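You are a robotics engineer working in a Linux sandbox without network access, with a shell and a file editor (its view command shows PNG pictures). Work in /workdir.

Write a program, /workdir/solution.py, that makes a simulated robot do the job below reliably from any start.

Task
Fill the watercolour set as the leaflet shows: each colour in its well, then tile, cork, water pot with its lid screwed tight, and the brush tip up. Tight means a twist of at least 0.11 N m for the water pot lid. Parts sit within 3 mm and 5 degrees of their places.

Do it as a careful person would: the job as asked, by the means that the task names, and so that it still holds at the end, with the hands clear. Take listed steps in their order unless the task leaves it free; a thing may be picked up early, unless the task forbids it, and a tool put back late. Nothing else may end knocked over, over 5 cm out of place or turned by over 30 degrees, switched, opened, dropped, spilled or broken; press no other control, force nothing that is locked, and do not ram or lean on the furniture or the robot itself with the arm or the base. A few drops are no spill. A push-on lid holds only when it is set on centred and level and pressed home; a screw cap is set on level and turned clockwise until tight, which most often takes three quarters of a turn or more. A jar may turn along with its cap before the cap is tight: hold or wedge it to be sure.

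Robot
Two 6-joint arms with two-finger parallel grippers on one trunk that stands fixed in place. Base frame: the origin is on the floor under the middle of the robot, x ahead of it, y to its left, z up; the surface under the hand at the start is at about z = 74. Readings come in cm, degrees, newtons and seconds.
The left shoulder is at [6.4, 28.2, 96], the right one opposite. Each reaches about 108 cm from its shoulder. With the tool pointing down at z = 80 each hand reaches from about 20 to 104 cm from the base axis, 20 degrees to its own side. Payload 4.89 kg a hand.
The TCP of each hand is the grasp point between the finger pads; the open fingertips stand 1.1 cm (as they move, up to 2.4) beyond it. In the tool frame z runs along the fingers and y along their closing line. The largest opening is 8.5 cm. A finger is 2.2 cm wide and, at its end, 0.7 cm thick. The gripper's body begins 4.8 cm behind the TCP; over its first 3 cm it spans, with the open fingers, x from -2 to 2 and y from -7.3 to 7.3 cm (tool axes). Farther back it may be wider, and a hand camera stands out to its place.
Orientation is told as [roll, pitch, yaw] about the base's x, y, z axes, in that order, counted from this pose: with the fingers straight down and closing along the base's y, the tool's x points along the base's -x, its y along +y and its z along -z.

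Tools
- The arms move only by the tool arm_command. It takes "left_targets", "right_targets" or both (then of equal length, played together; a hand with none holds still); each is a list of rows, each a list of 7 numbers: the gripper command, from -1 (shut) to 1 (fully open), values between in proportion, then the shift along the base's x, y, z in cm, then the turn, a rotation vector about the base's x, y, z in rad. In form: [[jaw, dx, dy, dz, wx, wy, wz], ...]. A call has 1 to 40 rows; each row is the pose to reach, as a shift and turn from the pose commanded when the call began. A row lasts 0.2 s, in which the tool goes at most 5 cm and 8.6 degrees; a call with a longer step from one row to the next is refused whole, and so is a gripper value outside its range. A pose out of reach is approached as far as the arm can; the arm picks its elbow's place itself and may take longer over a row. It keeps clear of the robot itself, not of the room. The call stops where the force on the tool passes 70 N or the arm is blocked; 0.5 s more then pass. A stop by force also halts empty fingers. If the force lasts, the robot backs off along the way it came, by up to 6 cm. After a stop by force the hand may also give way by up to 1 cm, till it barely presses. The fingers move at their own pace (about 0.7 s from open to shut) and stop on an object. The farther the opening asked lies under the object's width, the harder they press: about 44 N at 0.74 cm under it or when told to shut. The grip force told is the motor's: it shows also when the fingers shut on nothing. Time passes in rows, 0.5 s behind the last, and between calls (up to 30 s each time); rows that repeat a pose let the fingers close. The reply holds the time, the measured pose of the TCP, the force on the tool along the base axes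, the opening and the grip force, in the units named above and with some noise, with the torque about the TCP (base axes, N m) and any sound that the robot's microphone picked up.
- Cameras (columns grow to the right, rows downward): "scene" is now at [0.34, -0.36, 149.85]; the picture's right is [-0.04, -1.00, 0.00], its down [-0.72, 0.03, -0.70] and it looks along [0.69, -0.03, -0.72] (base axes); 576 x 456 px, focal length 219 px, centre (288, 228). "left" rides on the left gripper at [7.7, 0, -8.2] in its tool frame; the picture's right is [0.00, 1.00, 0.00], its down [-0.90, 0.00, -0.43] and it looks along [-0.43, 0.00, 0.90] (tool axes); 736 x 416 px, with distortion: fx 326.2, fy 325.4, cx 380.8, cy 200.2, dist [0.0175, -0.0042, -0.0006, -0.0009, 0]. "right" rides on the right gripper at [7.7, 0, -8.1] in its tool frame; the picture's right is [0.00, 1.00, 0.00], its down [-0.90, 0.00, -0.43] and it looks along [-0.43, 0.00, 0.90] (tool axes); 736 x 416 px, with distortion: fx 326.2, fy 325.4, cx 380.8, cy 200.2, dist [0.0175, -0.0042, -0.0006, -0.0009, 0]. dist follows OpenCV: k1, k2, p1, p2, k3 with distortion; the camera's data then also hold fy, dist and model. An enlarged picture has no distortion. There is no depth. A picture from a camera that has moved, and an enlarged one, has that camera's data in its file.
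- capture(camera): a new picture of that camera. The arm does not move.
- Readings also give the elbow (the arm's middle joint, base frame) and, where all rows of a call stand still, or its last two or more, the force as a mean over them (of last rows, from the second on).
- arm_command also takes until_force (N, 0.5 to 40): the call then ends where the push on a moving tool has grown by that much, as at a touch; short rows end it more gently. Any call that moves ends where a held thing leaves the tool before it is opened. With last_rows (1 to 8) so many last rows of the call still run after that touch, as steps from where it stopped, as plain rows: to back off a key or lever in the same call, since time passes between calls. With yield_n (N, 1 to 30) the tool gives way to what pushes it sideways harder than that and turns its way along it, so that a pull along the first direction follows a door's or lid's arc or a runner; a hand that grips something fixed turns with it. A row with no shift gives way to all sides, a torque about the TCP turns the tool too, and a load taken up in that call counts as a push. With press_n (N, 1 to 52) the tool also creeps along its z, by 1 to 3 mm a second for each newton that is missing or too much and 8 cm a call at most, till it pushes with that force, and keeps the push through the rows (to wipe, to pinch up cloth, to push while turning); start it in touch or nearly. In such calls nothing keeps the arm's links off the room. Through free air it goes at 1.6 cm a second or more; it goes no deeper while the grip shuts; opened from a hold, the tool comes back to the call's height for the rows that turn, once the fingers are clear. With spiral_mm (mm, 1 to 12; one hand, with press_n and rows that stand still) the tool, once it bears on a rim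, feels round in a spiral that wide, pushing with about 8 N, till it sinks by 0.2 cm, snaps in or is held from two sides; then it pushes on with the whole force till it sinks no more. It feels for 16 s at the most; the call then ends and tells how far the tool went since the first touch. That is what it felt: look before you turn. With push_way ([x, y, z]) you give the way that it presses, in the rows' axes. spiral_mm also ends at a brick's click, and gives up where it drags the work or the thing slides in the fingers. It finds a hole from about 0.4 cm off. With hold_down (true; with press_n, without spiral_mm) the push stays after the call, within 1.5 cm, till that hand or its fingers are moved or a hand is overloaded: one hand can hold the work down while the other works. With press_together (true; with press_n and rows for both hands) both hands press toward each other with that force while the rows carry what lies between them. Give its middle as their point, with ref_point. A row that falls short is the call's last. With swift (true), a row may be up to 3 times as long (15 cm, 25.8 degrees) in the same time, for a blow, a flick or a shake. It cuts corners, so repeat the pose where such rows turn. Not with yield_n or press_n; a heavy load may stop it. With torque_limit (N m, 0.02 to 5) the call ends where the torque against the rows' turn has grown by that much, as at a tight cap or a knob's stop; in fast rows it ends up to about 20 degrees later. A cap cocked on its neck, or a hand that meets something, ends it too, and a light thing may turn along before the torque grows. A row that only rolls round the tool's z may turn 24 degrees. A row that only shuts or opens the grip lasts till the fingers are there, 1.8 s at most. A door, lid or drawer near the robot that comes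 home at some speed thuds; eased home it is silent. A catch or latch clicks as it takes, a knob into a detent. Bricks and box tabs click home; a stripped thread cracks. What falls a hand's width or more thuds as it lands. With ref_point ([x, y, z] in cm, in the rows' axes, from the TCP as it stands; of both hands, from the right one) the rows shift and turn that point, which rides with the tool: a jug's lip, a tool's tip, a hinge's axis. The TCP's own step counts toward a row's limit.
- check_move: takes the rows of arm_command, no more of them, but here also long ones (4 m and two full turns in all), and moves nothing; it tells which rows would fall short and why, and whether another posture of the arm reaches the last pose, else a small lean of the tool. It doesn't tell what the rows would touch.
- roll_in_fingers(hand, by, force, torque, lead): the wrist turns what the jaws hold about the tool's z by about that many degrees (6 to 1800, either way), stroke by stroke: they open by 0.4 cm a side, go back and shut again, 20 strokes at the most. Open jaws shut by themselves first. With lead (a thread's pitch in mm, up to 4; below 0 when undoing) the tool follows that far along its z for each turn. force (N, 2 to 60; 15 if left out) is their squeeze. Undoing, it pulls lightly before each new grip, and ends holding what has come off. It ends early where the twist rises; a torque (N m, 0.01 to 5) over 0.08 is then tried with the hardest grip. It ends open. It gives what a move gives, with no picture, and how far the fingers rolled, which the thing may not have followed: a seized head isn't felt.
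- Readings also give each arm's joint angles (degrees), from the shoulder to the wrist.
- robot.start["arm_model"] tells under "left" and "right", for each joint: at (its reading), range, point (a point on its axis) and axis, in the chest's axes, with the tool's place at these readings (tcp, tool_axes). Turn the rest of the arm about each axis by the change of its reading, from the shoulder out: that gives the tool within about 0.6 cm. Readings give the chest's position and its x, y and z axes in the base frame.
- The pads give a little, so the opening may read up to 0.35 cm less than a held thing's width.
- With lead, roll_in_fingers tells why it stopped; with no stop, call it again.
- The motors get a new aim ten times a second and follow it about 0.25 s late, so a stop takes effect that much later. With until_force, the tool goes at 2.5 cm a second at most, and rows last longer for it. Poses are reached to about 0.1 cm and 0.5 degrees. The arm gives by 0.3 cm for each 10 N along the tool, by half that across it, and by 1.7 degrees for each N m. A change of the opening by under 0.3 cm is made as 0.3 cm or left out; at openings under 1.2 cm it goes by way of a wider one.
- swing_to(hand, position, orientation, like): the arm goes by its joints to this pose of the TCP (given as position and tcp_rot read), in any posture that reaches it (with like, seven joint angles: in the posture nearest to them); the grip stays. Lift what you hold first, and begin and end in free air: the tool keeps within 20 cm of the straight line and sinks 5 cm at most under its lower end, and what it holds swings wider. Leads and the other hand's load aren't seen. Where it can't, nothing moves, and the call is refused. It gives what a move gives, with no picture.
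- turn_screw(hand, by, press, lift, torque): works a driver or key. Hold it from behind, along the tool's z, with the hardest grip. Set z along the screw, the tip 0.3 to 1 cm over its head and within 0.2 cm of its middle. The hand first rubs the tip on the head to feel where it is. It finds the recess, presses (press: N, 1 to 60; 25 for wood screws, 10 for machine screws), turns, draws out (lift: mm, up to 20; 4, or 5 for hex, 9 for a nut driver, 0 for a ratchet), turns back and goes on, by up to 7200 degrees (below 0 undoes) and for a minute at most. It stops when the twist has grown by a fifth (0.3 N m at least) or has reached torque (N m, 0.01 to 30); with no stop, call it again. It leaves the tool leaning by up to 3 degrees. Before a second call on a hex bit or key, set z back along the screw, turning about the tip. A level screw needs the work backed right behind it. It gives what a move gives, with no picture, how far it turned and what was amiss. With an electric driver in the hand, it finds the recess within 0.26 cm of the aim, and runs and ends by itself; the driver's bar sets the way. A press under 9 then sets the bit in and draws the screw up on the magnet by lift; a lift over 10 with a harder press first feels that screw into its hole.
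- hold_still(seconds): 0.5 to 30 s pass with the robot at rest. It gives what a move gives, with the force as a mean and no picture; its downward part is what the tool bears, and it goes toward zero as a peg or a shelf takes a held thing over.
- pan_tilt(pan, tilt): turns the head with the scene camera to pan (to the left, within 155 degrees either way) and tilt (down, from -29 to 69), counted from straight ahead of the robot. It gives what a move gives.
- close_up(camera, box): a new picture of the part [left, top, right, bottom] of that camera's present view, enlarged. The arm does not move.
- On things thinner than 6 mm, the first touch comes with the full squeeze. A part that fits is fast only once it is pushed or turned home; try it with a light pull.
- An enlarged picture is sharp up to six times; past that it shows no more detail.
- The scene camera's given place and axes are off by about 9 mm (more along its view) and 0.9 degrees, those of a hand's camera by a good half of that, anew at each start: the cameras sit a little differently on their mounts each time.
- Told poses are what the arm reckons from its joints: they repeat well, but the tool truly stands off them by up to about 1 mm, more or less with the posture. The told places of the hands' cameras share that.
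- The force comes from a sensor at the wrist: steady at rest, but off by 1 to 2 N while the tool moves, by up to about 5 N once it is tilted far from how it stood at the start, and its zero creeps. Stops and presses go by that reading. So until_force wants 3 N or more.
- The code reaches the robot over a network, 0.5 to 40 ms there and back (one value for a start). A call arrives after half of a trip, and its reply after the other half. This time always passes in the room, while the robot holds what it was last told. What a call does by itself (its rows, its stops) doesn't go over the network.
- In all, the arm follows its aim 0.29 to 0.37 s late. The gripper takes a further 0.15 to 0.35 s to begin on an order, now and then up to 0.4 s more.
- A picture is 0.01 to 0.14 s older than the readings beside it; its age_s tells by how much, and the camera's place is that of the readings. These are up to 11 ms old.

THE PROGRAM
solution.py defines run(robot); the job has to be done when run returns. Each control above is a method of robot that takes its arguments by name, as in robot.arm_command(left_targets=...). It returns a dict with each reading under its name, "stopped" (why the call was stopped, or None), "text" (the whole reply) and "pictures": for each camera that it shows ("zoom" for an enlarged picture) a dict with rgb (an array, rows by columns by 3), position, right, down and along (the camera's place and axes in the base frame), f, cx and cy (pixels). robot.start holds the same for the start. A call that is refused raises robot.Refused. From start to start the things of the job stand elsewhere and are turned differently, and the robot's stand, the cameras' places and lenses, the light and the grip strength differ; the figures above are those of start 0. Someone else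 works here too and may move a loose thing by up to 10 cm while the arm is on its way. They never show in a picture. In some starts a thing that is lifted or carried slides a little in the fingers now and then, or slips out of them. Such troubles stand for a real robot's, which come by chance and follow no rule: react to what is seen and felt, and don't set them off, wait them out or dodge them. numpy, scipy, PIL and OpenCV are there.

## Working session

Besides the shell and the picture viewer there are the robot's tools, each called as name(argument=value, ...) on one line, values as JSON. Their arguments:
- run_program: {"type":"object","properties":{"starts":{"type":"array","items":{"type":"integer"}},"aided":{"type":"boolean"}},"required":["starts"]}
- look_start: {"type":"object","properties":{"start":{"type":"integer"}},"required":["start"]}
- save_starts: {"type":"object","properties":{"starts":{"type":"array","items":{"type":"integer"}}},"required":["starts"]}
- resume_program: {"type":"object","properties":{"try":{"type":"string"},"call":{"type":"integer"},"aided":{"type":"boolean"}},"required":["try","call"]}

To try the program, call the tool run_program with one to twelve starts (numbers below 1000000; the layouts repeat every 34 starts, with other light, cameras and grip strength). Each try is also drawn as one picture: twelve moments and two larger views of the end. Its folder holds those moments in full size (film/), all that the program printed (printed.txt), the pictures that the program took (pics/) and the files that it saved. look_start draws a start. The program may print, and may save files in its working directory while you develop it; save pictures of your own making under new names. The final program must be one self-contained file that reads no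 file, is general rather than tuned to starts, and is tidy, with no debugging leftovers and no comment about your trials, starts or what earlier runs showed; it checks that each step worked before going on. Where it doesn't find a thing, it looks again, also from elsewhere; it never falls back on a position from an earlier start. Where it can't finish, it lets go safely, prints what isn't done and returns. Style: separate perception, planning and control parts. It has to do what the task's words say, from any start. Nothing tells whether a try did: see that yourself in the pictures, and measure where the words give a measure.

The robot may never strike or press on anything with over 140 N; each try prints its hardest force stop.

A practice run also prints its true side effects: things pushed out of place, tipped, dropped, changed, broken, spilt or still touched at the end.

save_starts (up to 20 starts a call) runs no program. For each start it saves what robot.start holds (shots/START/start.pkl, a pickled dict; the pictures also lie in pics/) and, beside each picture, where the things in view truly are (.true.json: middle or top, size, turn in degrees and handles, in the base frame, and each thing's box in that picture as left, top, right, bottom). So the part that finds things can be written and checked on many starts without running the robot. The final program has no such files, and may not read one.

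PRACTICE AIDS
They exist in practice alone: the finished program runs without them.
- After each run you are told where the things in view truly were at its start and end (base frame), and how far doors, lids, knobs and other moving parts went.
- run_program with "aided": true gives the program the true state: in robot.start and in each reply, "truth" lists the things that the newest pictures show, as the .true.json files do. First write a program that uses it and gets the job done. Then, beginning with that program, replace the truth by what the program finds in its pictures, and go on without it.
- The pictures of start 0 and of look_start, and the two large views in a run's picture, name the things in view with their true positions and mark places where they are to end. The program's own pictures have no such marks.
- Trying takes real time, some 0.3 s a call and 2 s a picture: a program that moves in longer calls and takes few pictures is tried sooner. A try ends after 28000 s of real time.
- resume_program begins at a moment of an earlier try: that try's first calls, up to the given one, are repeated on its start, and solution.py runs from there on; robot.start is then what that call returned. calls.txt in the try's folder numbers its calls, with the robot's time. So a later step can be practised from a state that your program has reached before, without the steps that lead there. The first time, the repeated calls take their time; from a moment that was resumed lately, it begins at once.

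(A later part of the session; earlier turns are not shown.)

View /workdir/pics/m.png

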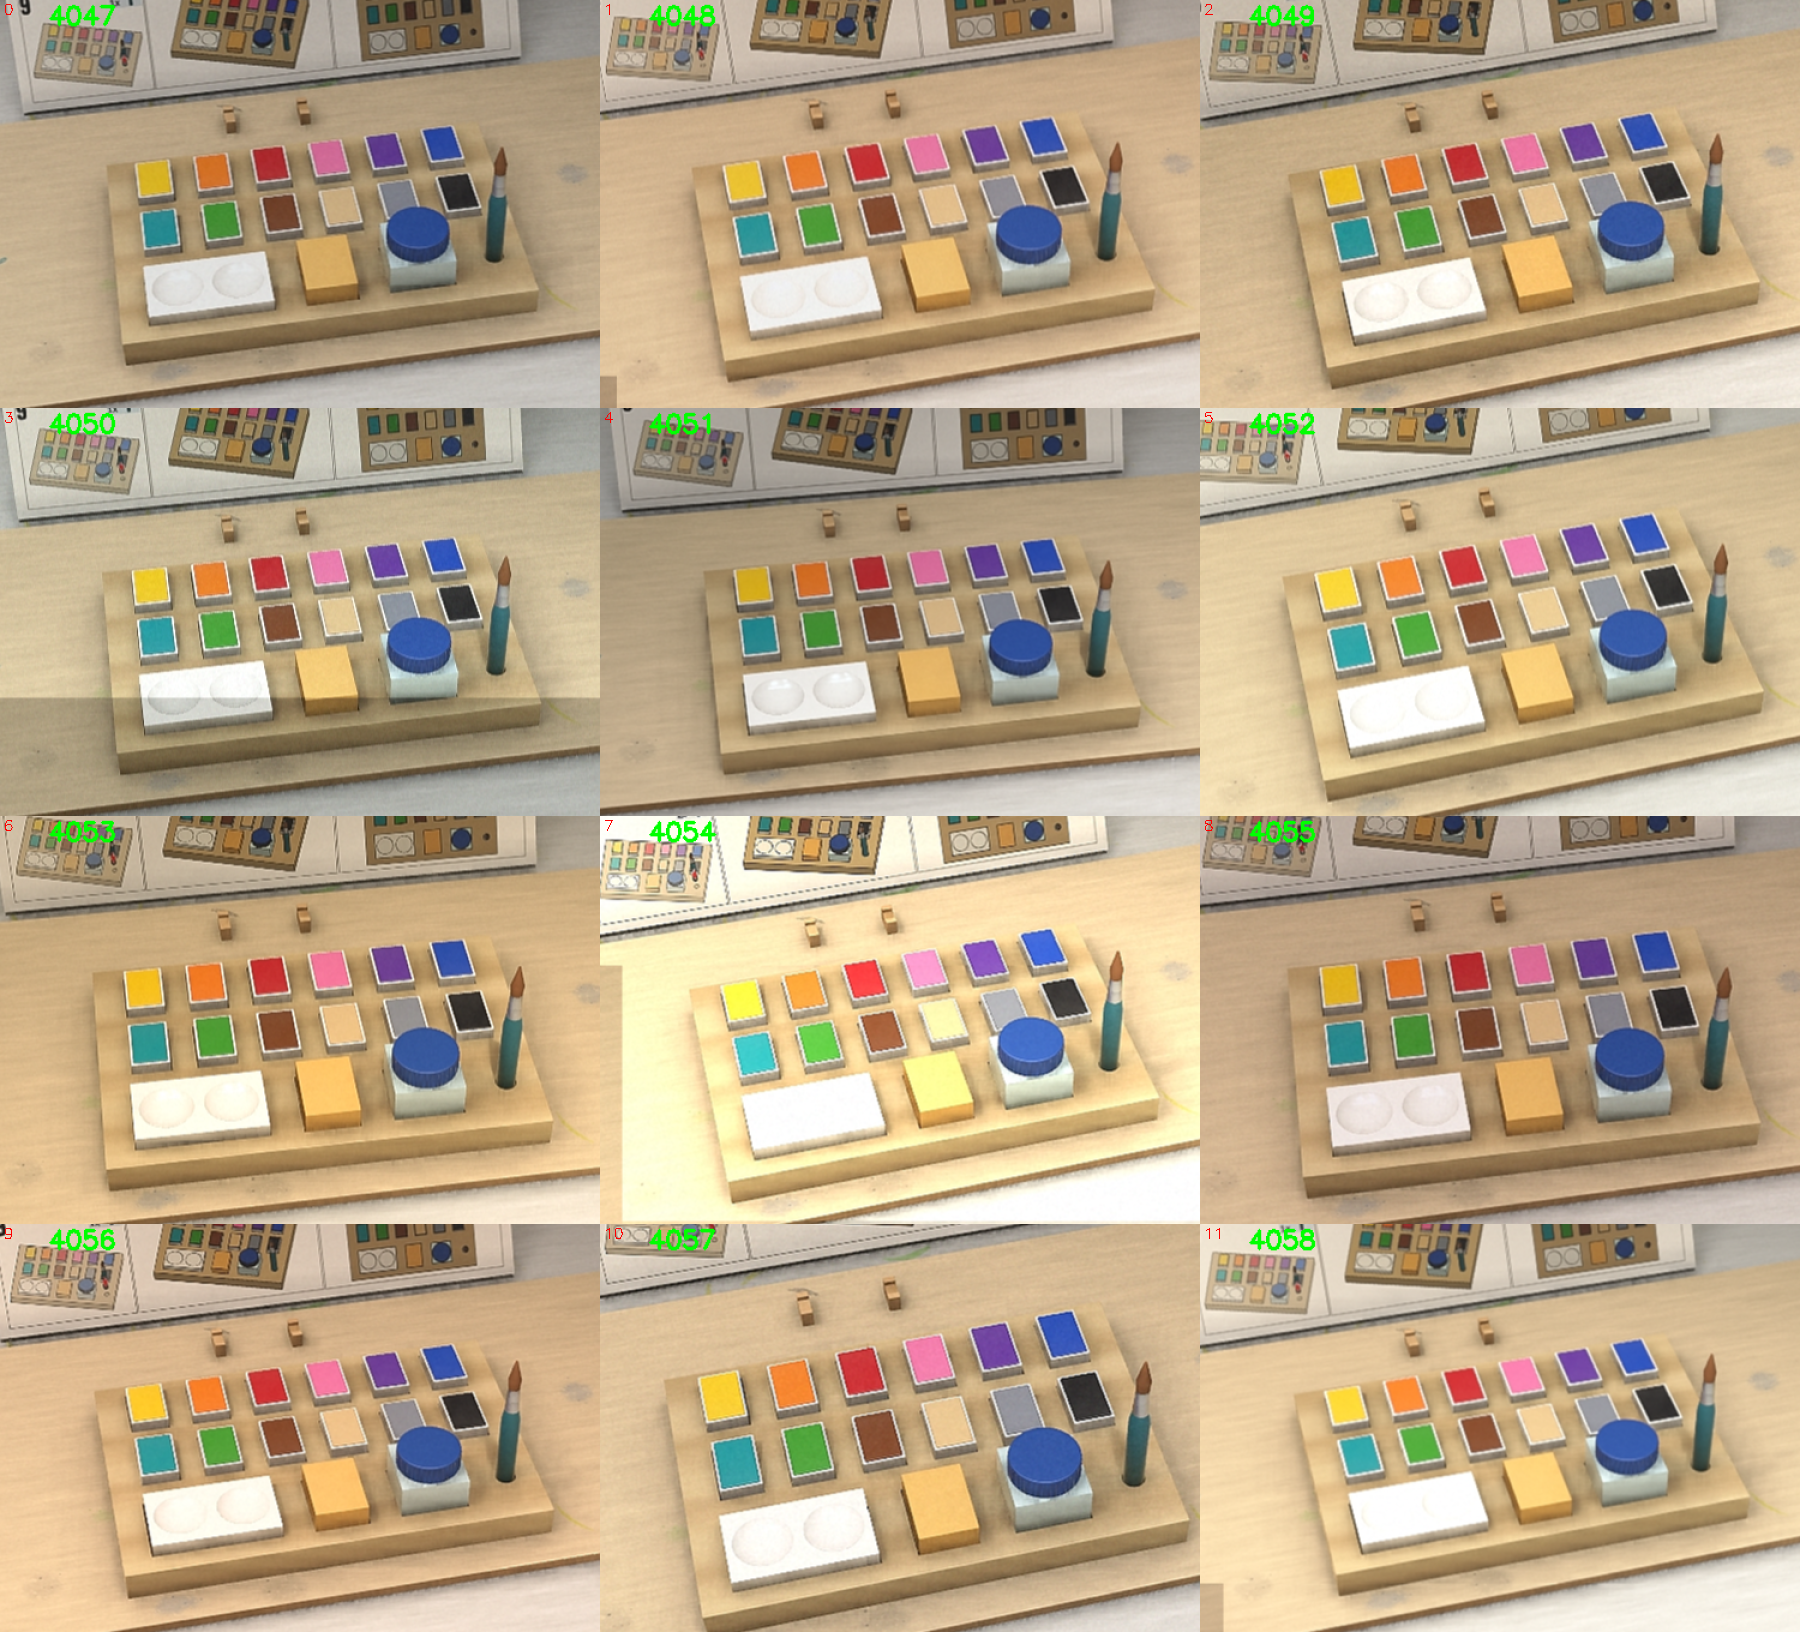

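```bash
cd /workdir && ls runs/055_start4058; grep -n "torque_limit" runs/055_start4058/calls.txt | tail -2 | cut -c1-300; tail -50 runs/055_start4058/calls.txt | head -20 | cut -c1-250; cat dev/t55.py | head -30
```

```text
calls.txt
film
film.png
pics
printed.txt
solution.py
362 655.9 s capture
363 660.5 s arm_command
364 662.4 s arm_command
365 663.8 s arm_command
366 665.3 s arm_command
367 667.0 s arm_command
368 676.2 s arm_command
369 684.7 s arm_command
370 689.3 s arm_command
371 691.0 s arm_command
372 692.5 s arm_command
373 697.1 s arm_command
374 701.4 s arm_command
375 703.3 s arm_command
376 712.9 s arm_command
377 721.4 s arm_command
378 723.0 s arm_command
379 724.0 s arm_command
380 725.1 s arm_command
381 726.2 s arm_command
import glob,pickle,re,sys,numpy as np
for d in sorted(sum((glob.glob(f'/workdir/runs/{r}_*') for r in sys.argv[1:]),[])):
    L=pickle.load(open(d+'/log.pkl','rb'))['calls']; N=open(d+'/notes.txt').read()
    tw=[(int(a),float(b)) for a,b in re.findall(r'^(\d+): twist (\S+)',N,flags=re.M)]
    if not tw: continue
    side='right' if 'right_targets' in L[tw[0][0]-1][1] else 'left'
    hz=float(re.search(r'holder \[\S+\s+\S+ (\S+)\] \S+ board',N).group(1))
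    def tips(i): return 10*(L[i-1][2][side+'_position'][2]-2.23-(hz+2.3))
    print(d[-13:].replace('_start',' '),side[0],'grip',L[tw[0][0]-1][2][side+'_grasp_force'],f'z0 {tips(tw[0][0]-1):.1f}|',' '.join(f'{round(100*t)}@{tips(i):.1f}' for i,t in tw))
```

run_program(starts=[4059,4060,4061,4062,4063,4064,4065,4066,4067,4068,4069])

```text
start 4059: the program ran to its end; ended at 726 s after 394 calls; force stops 0; side effects: none; picture: runs/056_start4059/film.png
truly, at the start (base frame, cm): pan holder middle [79.6, -22.0, 76.0], turned -90.0 degrees; yellow paint pan middle [60.8, -45.6, 74.8], turned 64.0 degrees; orange paint pan middle [80.5, 20.8, 74.8], turned 14.0 degrees; red paint pan middle [88.8, -65.0, 74.8], turned -7.0 degrees; pink paint pan middle [69.9, -1.3, 75.7], turned 40.0 degrees; purple paint pan middle [75.1, -53.6, 75.7], turned -3.0 degrees; blue paint pan middle [72.5, 5.9, 75.7], turned 67.0 degrees; teal paint pan middle [87.8, 1.3, 75.7], turned 179.0 degrees; green paint pan middle [68.8, -49.2, 75.7], turned -144.0 degrees; brown paint pan middle [79.6, -0.3, 75.7], turned 157.0 degrees; beige paint pan middle [88.1, -54.6, 75.7], turned -153.0 degrees; grey paint pan middle [93.9, -32.4, 75.7], turned 176.0 degrees; black paint pan middle [66.7, 10.8, 75.3], turned 0.0 degrees; mixing tile middle [91.0, 12.4, 75.7], turned -39.0 degrees; cork dabbing block middle [94.0, -4.4, 76.0], turned -80.0 degrees; square water pot middle [100.5, -55.5, 76.6], turned 95.0 degrees
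truly, at the end (base frame, cm): pan holder middle [79.6, -22.1, 76.0], turned -90.0 degrees; yellow paint pan middle [86.1, -11.1, 77.2], turned 90.0 degrees; orange paint pan middle [86.0, -15.5, 77.2], turned 90.0 degrees; red paint pan middle [86.0, -19.9, 77.2], turned 90.0 degrees; pink paint pan middle [86.1, -24.3, 77.2], turned 90.0 degrees; purple paint pan middle [86.0, -28.7, 77.2], turned 90.0 degrees; blue paint pan middle [86.1, -33.1, 77.2], turned 90.0 degrees; teal paint pan middle [80.5, -11.1, 77.2], turned 90.0 degrees; green paint pan middle [80.4, -15.4, 77.2], turned -90.0 degrees; brown paint pan middle [80.4, -19.9, 77.2], turned 91.0 degrees; beige paint pan middle [80.5, -24.3, 77.2], turned -90.0 degrees; grey paint pan middle [80.5, -28.7, 77.2], turned 90.0 degrees; black paint pan middle [80.4, -33.1, 77.2], turned -90.0 degrees; mixing tile middle [74.0, -13.8, 77.2], turned -90.0 degrees; cork dabbing block middle [74.0, -22.3, 77.5], turned -90.0 degrees; square water pot middle [74.0, -28.7, 78.4], turned 89.0 degrees
black: the hand didn't arrive (stopped in row 20 (right hand): the held thing left the tool; the commanded pose is now the measured one); looking again
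tile: the part isn't where it was measured; looking again
The set is filled.

start 4060: the program ran to its end; ended at 654 s after 357 calls; force stops 0; side effects: none; picture: runs/056_start4060/film.png
truly, at the start (base frame, cm): pan holder middle [69.6, -17.0, 76.0], turned -90.0 degrees; yellow paint pan middle [50.5, -44.4, 74.8], turned 63.0 degrees; orange paint pan middle [80.1, 24.0, 75.4], turned -45.0 degrees; red paint pan middle [69.3, -42.0, 75.7], turned 31.0 degrees; pink paint pan middle [53.2, -17.3, 74.8], turned -101.0 degrees; purple paint pan middle [45.9, -28.6, 74.8], turned -68.0 degrees; blue paint pan middle [57.8, 22.4, 75.7], turned 125.0 degrees; teal paint pan middle [73.6, 5.2, 75.7], turned 160.0 degrees; green paint pan middle [57.9, -43.7, 75.7], turned 0.0 degrees; brown paint pan middle [70.0, 18.4, 75.7], turned 101.0 degrees; beige paint pan middle [66.3, -59.8, 74.8], turned 11.0 degrees; grey paint pan middle [74.6, -35.4, 75.7], turned -160.0 degrees; black paint pan middle [65.8, 9.9, 75.7], turned 159.0 degrees; mixing tile middle [90.1, 10.7, 75.4], turned 104.0 degrees; cork dabbing block middle [81.6, 5.7, 76.0], turned -35.0 degrees; square water pot middle [73.8, -58.5, 76.7], turned 47.0 degrees
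truly, at the end (base frame, cm): pan holder middle [69.6, -17.0, 76.0], turned -90.0 degrees; yellow paint pan middle [76.1, -5.9, 77.2], turned 90.0 degrees; orange paint pan middle [76.0, -10.4, 77.2], turned -90.0 degrees; red paint pan middle [76.0, -14.8, 77.2], turned 90.0 degrees; pink paint pan middle [76.1, -19.2, 77.2], turned -90.0 degrees; purple paint pan middle [76.0, -23.6, 77.2], turned -90.0 degrees; blue paint pan middle [76.0, -28.0, 77.2], turned 90.0 degrees; teal paint pan middle [70.4, -6.0, 77.2], turned 90.0 degrees; green paint pan middle [70.4, -10.4, 77.2], turned 90.0 degrees; brown paint pan middle [70.5, -14.8, 77.2], turned 90.0 degrees; beige paint pan middle [70.4, -19.1, 77.2], turned 90.0 degrees; grey paint pan middle [70.4, -23.5, 77.2], turned -90.0 degrees; black paint pan middle [70.5, -27.9, 77.2], turned 90.0 degrees; mixing tile middle [64.1, -8.8, 77.2], turned 90.0 degrees; cork dabbing block middle [64.0, -17.2, 77.5], turned -90.0 degrees; square water pot middle [64.0, -23.6, 78.4], turned 89.0 degrees
black: the hand didn't arrive (stopped in row 15 (right hand): the held thing left the tool; the commanded pose is now the measured one); looking again
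The set is filled.

start 4061: the program ran to its end; ended at 707 s after 406 calls; force stops 0; side effects: none; picture: runs/056_start4061/film.png
truly, at the start (base frame, cm): pan holder middle [59.6, -12.0, 76.0], turned -90.0 degrees; yellow paint pan middle [47.9, -38.0, 75.7], turned 115.0 degrees; orange paint pan middle [61.2, 27.4, 75.7], turned -4.0 degrees; red paint pan middle [59.6, -45.7, 75.7], turned -102.0 degrees; pink paint pan middle [41.2, 10.0, 74.8], turned 79.0 degrees; purple paint pan middle [53.8, -40.0, 75.7], turned 157.0 degrees; blue paint pan middle [47.1, 24.3, 75.5], turned 56.0 degrees; teal paint pan middle [73.7, -0.6, 75.7], turned -85.0 degrees; green paint pan middle [53.0, -49.5, 75.7], turned -47.0 degrees; brown paint pan middle [60.1, 19.6, 75.7], turned 60.0 degrees; beige paint pan middle [63.0, -33.9, 75.7], turned -64.0 degrees; grey paint pan middle [74.1, -27.3, 75.7], turned -23.0 degrees; black paint pan middle [49.0, 17.6, 75.7], turned 145.0 degrees; mixing tile middle [73.8, 21.3, 75.7], turned -24.0 degrees; cork dabbing block middle [60.8, 9.9, 76.0], turned 117.0 degrees; square water pot middle [70.7, -51.3, 76.9], turned 84.0 degrees
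truly, at the end (base frame, cm): pan holder middle [59.6, -12.0, 76.0], turned -90.0 degrees; yellow paint pan middle [66.0, -1.0, 77.2], turned 90.0 degrees; orange paint pan middle [66.0, -5.4, 77.2], turned -90.0 degrees; red paint pan middle [66.0, -9.8, 77.2], turned -90.0 degrees; pink paint pan middle [66.0, -14.2, 77.2], turned 90.0 degrees; purple paint pan middle [66.0, -18.6, 77.2], turned 90.0 degrees; blue paint pan middle [65.9, -23.0, 77.2], turned 90.0 degrees; teal paint pan middle [60.4, -1.0, 77.2], turned -90.0 degrees; green paint pan middle [60.4, -5.3, 77.2], turned 90.0 degrees; brown paint pan middle [60.3, -9.8, 77.2], turned 90.0 degrees; beige paint pan middle [60.3, -14.1, 77.2], turned -90.0 degrees; grey paint pan middle [60.4, -18.5, 77.2], turned -90.0 degrees; black paint pan middle [60.3, -22.9, 77.2], turned 90.0 degrees; mixing tile middle [54.0, -3.8, 77.2], turned -90.0 degrees; cork dabbing block middle [53.9, -12.2, 77.5], turned 90.0 degrees; square water pot middle [54.0, -18.6, 78.4], turned 89.0 degrees
green: the hand didn't arrive (stopped in row 11 (right hand): the held thing left the tool; the commanded pose is now the measured one); looking again
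black: the hand didn't arrive (stopped in row 6 (right hand): the held thing left the tool; the commanded pose is now the measured one); looking again
The set is filled.

start 4062: the program ran to its end; ended at 641 s after 363 calls; force stops 0; side effects: none; picture: runs/056_start4062/film.png
truly, at the start (base frame, cm): pan holder middle [59.6, -12.0, 76.0], turned -90.0 degrees; yellow paint pan middle [50.4, -37.1, 75.7], turned -66.0 degrees; orange paint pan middle [77.0, 26.5, 75.7], turned -95.0 degrees; red paint pan middle [75.4, -44.0, 75.7], turned -154.0 degrees; pink paint pan middle [43.4, -2.8, 74.8], turned -32.0 degrees; purple paint pan middle [51.4, -45.3, 75.7], turned 53.0 degrees; blue paint pan middle [47.9, 13.1, 75.7], turned 135.0 degrees; teal paint pan middle [75.3, 8.3, 75.7], turned -166.0 degrees; green paint pan middle [43.8, -26.6, 74.8], turned 169.0 degrees; brown paint pan middle [66.0, 21.6, 75.7], turned 1.0 degrees; beige paint pan middle [62.0, -42.6, 75.7], turned -3.0 degrees; grey paint pan middle [73.7, -27.0, 75.7], turned 24.0 degrees; black paint pan middle [46.5, 21.8, 75.3], turned -86.0 degrees; mixing tile middle [76.7, 18.8, 75.7], turned -41.0 degrees; cork dabbing block middle [73.8, 0.5, 76.0], turned 109.0 degrees; square water pot middle [78.2, -37.6, 76.9], turned -6.0 degrees
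truly, at the end (base frame, cm): pan holder middle [59.5, -11.9, 76.0], turned -90.0 degrees; yellow paint pan middle [66.0, -1.0, 77.2], turned -90.0 degrees; orange paint pan middle [66.0, -5.4, 77.2], turned -90.0 degrees; red paint pan middle [65.9, -9.7, 77.2], turned -90.0 degrees; pink paint pan middle [65.9, -14.1, 77.2], turned -90.0 degrees; purple paint pan middle [65.9, -18.5, 77.2], turned 90.0 degrees; blue paint pan middle [66.0, -22.9, 77.2], turned 90.0 degrees; teal paint pan middle [60.4, -0.9, 77.2], turned 90.0 degrees; green paint pan middle [60.3, -5.4, 77.2], turned 89.0 degrees; brown paint pan middle [60.3, -9.7, 77.2], turned -90.0 degrees; beige paint pan middle [60.4, -14.1, 77.2], turned 90.0 degrees; grey paint pan middle [60.3, -18.6, 77.2], turned 90.0 degrees; black paint pan middle [60.3, -22.9, 77.2], turned -90.0 degrees; mixing tile middle [54.0, -3.8, 77.2], turned -90.0 degrees; cork dabbing block middle [53.9, -12.1, 77.5], turned 90.0 degrees; square water pot middle [53.9, -18.5, 78.4], turned -1.0 degrees
grey: the part has slipped out; looking again
The set is filled.

start 4063: the program ran to its end; ended at 641 s after 371 calls; force stops 0; side effects: none; picture: runs/056_start4063/film.png
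truly, at the start (base frame, cm): pan holder middle [59.6, -12.0, 76.0], turned -90.0 degrees; yellow paint pan middle [53.5, -32.8, 75.7], turned 46.0 degrees; orange paint pan middle [66.2, 22.1, 75.7], turned 5.0 degrees; red paint pan middle [80.0, -37.0, 75.3], turned 123.0 degrees; pink paint pan middle [51.9, 10.1, 75.7], turned -6.0 degrees; purple paint pan middle [42.5, -37.9, 74.8], turned 88.0 degrees; blue paint pan middle [58.7, 12.4, 75.7], turned -104.0 degrees; teal paint pan middle [75.0, -0.3, 75.7], turned 151.0 degrees; green paint pan middle [37.4, -24.6, 74.8], turned -66.0 degrees; brown paint pan middle [78.4, 16.0, 75.7], turned -60.0 degrees; beige paint pan middle [59.0, -54.5, 74.8], turned -107.0 degrees; grey paint pan middle [73.0, -22.7, 75.7], turned 136.0 degrees; black paint pan middle [49.0, 23.2, 75.7], turned 89.0 degrees; mixing tile middle [70.8, 29.4, 75.4], turned -174.0 degrees; cork dabbing block middle [69.1, 7.7, 76.0], turned 44.0 degrees; square water pot middle [69.2, -51.1, 76.9], turned 115.0 degrees
truly, at the end (base frame, cm): pan holder middle [59.6, -12.0, 76.0], turned -90.0 degrees; yellow paint pan middle [66.1, -1.0, 77.2], turned 90.0 degrees; orange paint pan middle [66.0, -5.4, 77.2], turned -90.0 degrees; red paint pan middle [66.0, -9.9, 77.2], turned 90.0 degrees; pink paint pan middle [66.0, -14.2, 77.2], turned -90.0 degrees; purple paint pan middle [66.0, -18.6, 77.2], turned 90.0 degrees; blue paint pan middle [66.0, -23.0, 77.2], turned -90.0 degrees; teal paint pan middle [60.4, -1.0, 77.2], turned 90.0 degrees; green paint pan middle [60.4, -5.4, 77.2], turned -90.0 degrees; brown paint pan middle [60.4, -9.8, 77.2], turned -90.0 degrees; beige paint pan middle [60.4, -14.2, 77.2], turned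 -90.0 degrees; grey paint pan middle [60.4, -18.6, 77.2], turned 90.0 degrees; black paint pan middle [60.4, -23.0, 77.2], turned 90.0 degrees; mixing tile middle [54.1, -3.8, 77.2], turned 90.0 degrees; cork dabbing block middle [54.0, -12.2, 77.5], turned 90.0 degrees; square water pot middle [54.0, -18.6, 78.4], turned 89.0 degrees
green: the hand didn't arrive (stopped in row 8 (left hand): the held thing left the tool; the commanded pose is now the measured one); looking again
The set is filled.

start 4064: the program ran to its end; ended at 668 s after 384 calls; force stops 0; side effects: none; picture: runs/056_start4064/film.png
truly, at the start (base frame, cm): pan holder middle [69.6, -17.0, 76.0], turned -90.0 degrees; yellow paint pan middle [46.8, -50.6, 74.8], turned 44.0 degrees; orange paint pan middle [72.9, 17.4, 75.7], turned -144.0 degrees; red paint pan middle [77.6, -59.5, 74.8], turned 64.0 degrees; pink paint pan middle [52.2, 5.2, 74.8], turned 40.0 degrees; purple paint pan middle [49.8, -36.3, 74.8], turned -140.0 degrees; blue paint pan middle [56.5, 17.7, 75.4], turned -69.0 degrees; teal paint pan middle [85.1, -8.2, 75.7], turned -159.0 degrees; green paint pan middle [50.1, -29.8, 74.8], turned 76.0 degrees; brown paint pan middle [70.6, 10.5, 75.7], turned -82.0 degrees; beige paint pan middle [84.7, -44.6, 75.7], turned -95.0 degrees; grey paint pan middle [85.2, -32.4, 75.7], turned -37.0 degrees; black paint pan middle [64.6, 13.2, 75.7], turned 170.0 degrees; mixing tile middle [89.9, 14.2, 75.4], turned -95.0 degrees; cork dabbing block middle [85.2, -1.5, 76.0], turned -108.0 degrees; square water pot middle [88.1, -51.8, 76.9], turned -103.0 degrees
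truly, at the end (base frame, cm): pan holder middle [69.7, -17.0, 76.0], turned -90.0 degrees; yellow paint pan middle [76.0, -6.0, 77.2], turned 90.0 degrees; orange paint pan middle [76.0, -10.4, 77.2], turned -90.0 degrees; red paint pan middle [76.1, -14.7, 77.2], turned 90.0 degrees; pink paint pan middle [76.1, -19.2, 77.2], turned 89.0 degrees; purple paint pan middle [76.1, -23.6, 77.2], turned -90.0 degrees; blue paint pan middle [76.1, -28.0, 77.2], turned -90.0 degrees; teal paint pan middle [70.5, -6.0, 77.2], turned -91.0 degrees; green paint pan middle [70.5, -10.4, 77.2], turned 90.0 degrees; brown paint pan middle [70.5, -14.7, 77.2], turned -90.0 degrees; beige paint pan middle [70.5, -19.1, 77.2], turned -90.0 degrees; grey paint pan middle [70.5, -23.6, 77.2], turned -90.0 degrees; black paint pan middle [70.5, -27.9, 77.2], turned 91.0 degrees; mixing tile middle [64.0, -8.8, 77.2], turned 90.0 degrees; cork dabbing block middle [64.0, -17.2, 77.5], turned -90.0 degrees; square water pot middle [64.1, -23.6, 78.4], turned -91.0 degrees
green: the part isn't where it was measured; looking again
The set is filled.

start 4065: the program ran to its end; ended at 673 s after 334 calls; force stops 0; side effects: none; picture: runs/056_start4065/film.png
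truly, at the start (base frame, cm): pan holder middle [74.6, -12.0, 76.0], turned -90.0 degrees; yellow paint pan middle [48.3, -34.6, 74.8], turned 0.0 degrees; orange paint pan middle [80.2, 27.8, 75.7], turned 125.0 degrees; red paint pan middle [83.4, -35.0, 75.7], turned 168.0 degrees; pink paint pan middle [59.5, 6.2, 74.8], turned -160.0 degrees; purple paint pan middle [69.7, -36.3, 75.7], turned 112.0 degrees; blue paint pan middle [46.9, 15.3, 74.8], turned 69.0 degrees; teal paint pan middle [80.3, 6.5, 75.7], turned -141.0 degrees; green paint pan middle [60.7, -34.1, 75.3], turned 67.0 degrees; brown paint pan middle [69.4, 30.3, 74.8], turned -77.0 degrees; beige paint pan middle [79.8, -44.9, 75.7], turned 42.0 degrees; grey paint pan middle [75.6, -32.0, 75.7], turned -91.0 degrees; black paint pan middle [62.0, 13.4, 75.5], turned 45.0 degrees; mixing tile middle [95.1, 20.4, 75.5], turned 143.0 degrees; cork dabbing block middle [89.2, -24.1, 76.0], turned -99.0 degrees; square water pot middle [89.5, -49.2, 76.9], turned 164.0 degrees
truly, at the end (base frame, cm): pan holder middle [74.7, -12.0, 76.0], turned -90.0 degrees; yellow paint pan middle [81.1, -1.0, 77.2], turned 90.0 degrees; orange paint pan middle [81.1, -5.4, 77.2], turned 90.0 degrees; red paint pan middle [81.1, -9.8, 77.2], turned 90.0 degrees; pink paint pan middle [81.1, -14.1, 77.2], turned -90.0 degrees; purple paint pan middle [81.1, -18.6, 77.2], turned 90.0 degrees; blue paint pan middle [81.1, -22.9, 77.2], turned 90.0 degrees; teal paint pan middle [75.5, -0.9, 77.2], turned -90.0 degrees; green paint pan middle [75.5, -5.3, 77.2], turned 90.0 degrees; brown paint pan middle [75.4, -9.8, 77.2], turned -90.0 degrees; beige paint pan middle [75.5, -14.2, 77.2], turned 90.0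 degrees; grey paint pan middle [75.5, -18.6, 77.2], turned -90.0 degrees; black paint pan middle [75.5, -22.9, 77.2], turned 90.0 degrees; mixing tile middle [69.0, -3.8, 77.2], turned 90.0 degrees; cork dabbing block middle [69.0, -12.1, 77.5], turned -90.0 degrees; square water pot middle [69.1, -18.6, 78.4], turned 179.0 degrees
The set is filled.

start 4066: the program ran to its end; ended at 700 s after 360 calls; force stops 0; side effects: none; picture: runs/056_start4066/film.png
truly, at the start (base frame, cm): pan holder middle [79.7, -18.8, 76.0], turned 91.0 degrees; yellow paint pan middle [65.8, -25.0, 75.3], turned 43.0 degrees; orange paint pan middle [90.8, 29.1, 75.2], turned -94.0 degrees; red paint pan middle [80.9, -53.1, 75.3], turned -178.0 degrees; pink paint pan middle [54.0, -7.9, 74.8], turned 157.0 degrees; purple paint pan middle [73.3, -37.0, 75.7], turned 67.0 degrees; blue paint pan middle [71.7, 19.4, 75.7], turned 152.0 degrees; teal paint pan middle [80.2, 9.2, 75.7], turned 121.0 degrees; green paint pan middle [62.5, -32.5, 74.8], turned 175.0 degrees; brown paint pan middle [81.1, 18.2, 75.7], turned 74.0 degrees; beige paint pan middle [67.6, -54.4, 74.8], turned 94.0 degrees; grey paint pan middle [93.7, -22.4, 75.7], turned -72.0 degrees; black paint pan middle [56.1, 18.5, 74.8], turned -137.0 degrees; mixing tile middle [98.0, 16.7, 75.7], turned -141.0 degrees; cork dabbing block middle [93.2, 1.5, 76.0], turned -16.0 degrees; square water pot middle [89.1, -38.1, 76.9], turned 14.0 degrees
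truly, at the end (base frame, cm): pan holder middle [79.7, -18.8, 76.0], turned 91.0 degrees; yellow paint pan middle [73.5, -29.9, 77.2], turned 92.0 degrees; orange paint pan middle [73.5, -25.5, 77.2], turned 91.0 degrees; red paint pan middle [73.4, -21.1, 77.2], turned -89.0 degrees; pink paint pan middle [73.2, -16.7, 77.2], turned 91.0 degrees; purple paint pan middle [73.2, -12.4, 77.2], turned 91.0 degrees; blue paint pan middle [73.1, -7.9, 77.2], turned 91.0 degrees; teal paint pan middle [79.1, -29.8, 77.2], turned 91.0 degrees; green paint pan middle [79.0, -25.4, 77.2], turned 91.0 degrees; brown paint pan middle [79.0, -21.1, 77.2], turned 91.0 degrees; beige paint pan middle [78.8, -16.6, 77.2], turned 91.0 degrees; grey paint pan middle [78.8, -12.2, 77.2], turned -89.0 degrees; black paint pan middle [78.7, -7.8, 77.2], turned -89.0 degrees; mixing tile middle [85.5, -26.9, 77.2], turned -89.0 degrees; cork dabbing block middle [85.3, -18.5, 77.5], turned -89.0 degrees; square water pot middle [85.2, -12.1, 78.4], turned 0.0 degrees
The set is filled.

start 4067: the program ran to its end; ended at 627 s after 331 calls; force stops 0; side effects: none; picture: runs/056_start4067/film.png
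truly, at the start (base frame, cm): pan holder middle [69.6, -22.0, 76.0], turned -90.0 degrees; yellow paint pan middle [52.2, -40.5, 74.8], turned -53.0 degrees; orange paint pan middle [70.6, 13.0, 75.7], turned -82.0 degrees; red paint pan middle [57.1, -64.0, 74.8], turned 45.0 degrees; pink paint pan middle [57.7, 0.1, 75.7], turned -158.0 degrees; purple paint pan middle [59.5, -41.5, 75.7], turned -45.0 degrees; blue paint pan middle [63.2, 19.1, 75.4], turned -62.0 degrees; teal paint pan middle [85.2, -5.8, 75.7], turned 93.0 degrees; green paint pan middle [48.2, -52.9, 74.8], turned -25.0 degrees; brown paint pan middle [74.4, 20.4, 74.8], turned 101.0 degrees; beige paint pan middle [77.0, -52.5, 75.7], turned -8.0 degrees; grey paint pan middle [84.0, -34.4, 75.7], turned 65.0 degrees; black paint pan middle [56.2, 12.8, 75.3], turned -43.0 degrees; mixing tile middle [82.5, 14.9, 75.7], turned -94.0 degrees; cork dabbing block middle [79.3, 0.0, 76.0], turned 77.0 degrees; square water pot middle [90.0, -48.1, 76.7], turned -24.0 degrees
truly, at the end (base frame, cm): pan holder middle [69.7, -21.9, 76.0], turned -90.0 degrees; yellow paint pan middle [76.1, -10.9, 77.2], turned -90.0 degrees; orange paint pan middle [76.1, -15.3, 77.2], turned -90.0 degrees; red paint pan middle [76.0, -19.8, 77.2], turned 90.0 degrees; pink paint pan middle [76.0, -24.1, 77.2], turned 90.0 degrees; purple paint pan middle [76.1, -28.5, 77.2], turned -90.0 degrees; blue paint pan middle [76.0, -32.9, 77.2], turned -90.0 degrees; teal paint pan middle [70.4, -10.9, 77.2], turned 90.0 degrees; green paint pan middle [70.4, -15.3, 77.2], turned 90.0 degrees; brown paint pan middle [70.4, -19.7, 77.2], turned 90.0 degrees; beige paint pan middle [70.5, -24.1, 77.2], turned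 90.0 degrees; grey paint pan middle [70.5, -28.5, 77.2], turned 90.0 degrees; black paint pan middle [70.5, -32.9, 77.2], turned -90.0 degrees; mixing tile middle [64.0, -13.7, 77.2], turned -90.0 degrees; cork dabbing block middle [64.1, -22.1, 77.5], turned 90.0 degrees; square water pot middle [64.1, -28.5, 78.4], turned -90.0 degrees
The set is filled.

start 4068: the program ran to its end; ended at 630 s after 334 calls; force stops 0; side effects: none; picture: runs/056_start4068/film.png
truly, at the start (base frame, cm): pan holder middle [69.6, -17.0, 76.0], turned -90.0 degrees; yellow paint pan middle [53.0, -38.9, 74.8], turned -33.0 degrees; orange paint pan middle [68.6, 24.6, 75.3], turned -55.0 degrees; red paint pan middle [70.5, -51.1, 75.7], turned 21.0 degrees; pink paint pan middle [56.4, -19.0, 75.3], turned 155.0 degrees; purple paint pan middle [50.1, -47.9, 74.8], turned -152.0 degrees; blue paint pan middle [56.2, 13.0, 75.3], turned 114.0 degrees; teal paint pan middle [75.7, 2.9, 75.7], turned -159.0 degrees; green paint pan middle [56.5, -47.2, 75.4], turned -60.0 degrees; brown paint pan middle [79.2, 24.7, 75.3], turned -32.0 degrees; beige paint pan middle [78.8, -40.1, 75.7], turned -126.0 degrees; grey paint pan middle [70.7, -35.3, 75.7], turned -107.0 degrees; black paint pan middle [58.7, 20.8, 75.7], turned -131.0 degrees; mixing tile middle [85.7, 14.1, 75.7], turned 8.0 degrees; cork dabbing block middle [85.2, 4.2, 76.0], turned 12.0 degrees; square water pot middle [82.2, -56.4, 76.9], turned -12.0 degrees
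truly, at the end (base frame, cm): pan holder middle [69.7, -17.0, 76.0], turned -90.0 degrees; yellow paint pan middle [76.1, -6.0, 77.2], turned -90.0 degrees; orange paint pan middle [76.0, -10.3, 77.2], turned -90.0 degrees; red paint pan middle [76.1, -14.8, 77.2], turned 90.0 degrees; pink paint pan middle [76.1, -19.1, 77.2], turned 90.0 degrees; purple paint pan middle [76.1, -23.5, 77.2], turned -90.0 degrees; blue paint pan middle [76.1, -27.9, 77.2], turned 90.0 degrees; teal paint pan middle [70.5, -6.0, 77.2], turned 90.0 degrees; green paint pan middle [70.4, -10.4, 77.2], turned -90.0 degrees; brown paint pan middle [70.5, -14.7, 77.2], turned -90.0 degrees; beige paint pan middle [70.5, -19.1, 77.2], turned -90.0 degrees; grey paint pan middle [70.5, -23.6, 77.2], turned -90.0 degrees; black paint pan middle [70.4, -28.0, 77.2], turned -90.0 degrees; mixing tile middle [64.0, -8.8, 77.2], turned -90.0 degrees; cork dabbing block middle [64.1, -17.2, 77.5], turned 90.0 degrees; square water pot middle [64.1, -23.6, 78.4], turned -1.0 degrees
The set is filled.

start 4069: the program ran to its end; ended at 713 s after 373 calls; force stops 0; side effects: none; picture: runs/056_start4069/film.png
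truly, at the start (base frame, cm): pan holder middle [69.6, -12.0, 76.0], turned -90.0 degrees; yellow paint pan middle [59.8, -38.5, 75.7], turned 39.0 degrees; orange paint pan middle [89.8, 15.4, 75.2], turned 0.0 degrees; red paint pan middle [74.0, -54.9, 74.8], turned 46.0 degrees; pink paint pan middle [59.4, 7.6, 75.7], turned -168.0 degrees; purple paint pan middle [62.3, -45.3, 75.7], turned -148.0 degrees; blue paint pan middle [62.0, 15.6, 75.7], turned -52.0 degrees; teal paint pan middle [74.1, 6.2, 75.7], turned -93.0 degrees; green paint pan middle [51.8, -30.7, 74.8], turned 138.0 degrees; brown paint pan middle [83.4, 15.1, 75.7], turned -2.0 degrees; beige paint pan middle [83.6, -40.0, 75.7], turned -9.0 degrees; grey paint pan middle [83.8, -33.3, 75.7], turned 3.0 degrees; black paint pan middle [56.8, 29.3, 75.3], turned -145.0 degrees; mixing tile middle [80.5, 29.6, 75.4], turned -28.0 degrees; cork dabbing block middle [85.6, -0.1, 76.0], turned -158.0 degrees; square water pot middle [77.1, -33.5, 76.9], turned 97.0 degrees
truly, at the end (base frame, cm): pan holder middle [69.7, -12.1, 76.0], turned -90.0 degrees; yellow paint pan middle [76.0, -1.0, 77.2], turned 90.0 degrees; orange paint pan middle [76.0, -5.4, 77.2], turned -90.0 degrees; red paint pan middle [76.1, -9.8, 77.2], turned 90.0 degrees; pink paint pan middle [76.1, -14.2, 77.2], turned 90.0 degrees; purple paint pan middle [76.1, -18.6, 77.2], turned -90.0 degrees; blue paint pan middle [76.1, -23.0, 77.2], turned -90.0 degrees; teal paint pan middle [70.4, -1.0, 77.2], turned 90.0 degrees; green paint pan middle [70.4, -5.4, 77.2], turned 91.0 degrees; brown paint pan middle [70.5, -9.8, 77.2], turned 90.0 degrees; beige paint pan middle [70.5, -14.2, 77.2], turned -90.0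 degrees; grey paint pan middle [70.6, -18.6, 77.2], turned 90.0 degrees; black paint pan middle [70.6, -23.0, 77.2], turned 90.0 degrees; mixing tile middle [64.0, -3.8, 77.2], turned -90.0 degrees; cork dabbing block middle [64.1, -12.3, 77.5], turned -89.0 degrees; square water pot middle [64.1, -18.7, 78.4], turned 179.0 degrees
teal: a finger touched something on the way down; looking again
The set is filled.
```

```bash
cd /workdir; python3 dev/ends.py 056; python3 dev/lidh.py 056
```

```text
056 4059:+0.3mm(0.98) 4060:+0.2mm(0.96) 4061:+0.4mm(0.95) 4062:+0.6mm(0.98) 4063:+0.3mm(0.98) 4064:+0.4mm(0.96) 4065:+0.4mm(0.98) 4066:+0.5mm(0.98) 4067:+0.3mm(0.98) 4068:+0.2mm(0.98) 4069:+0.4mm(0.98)
```

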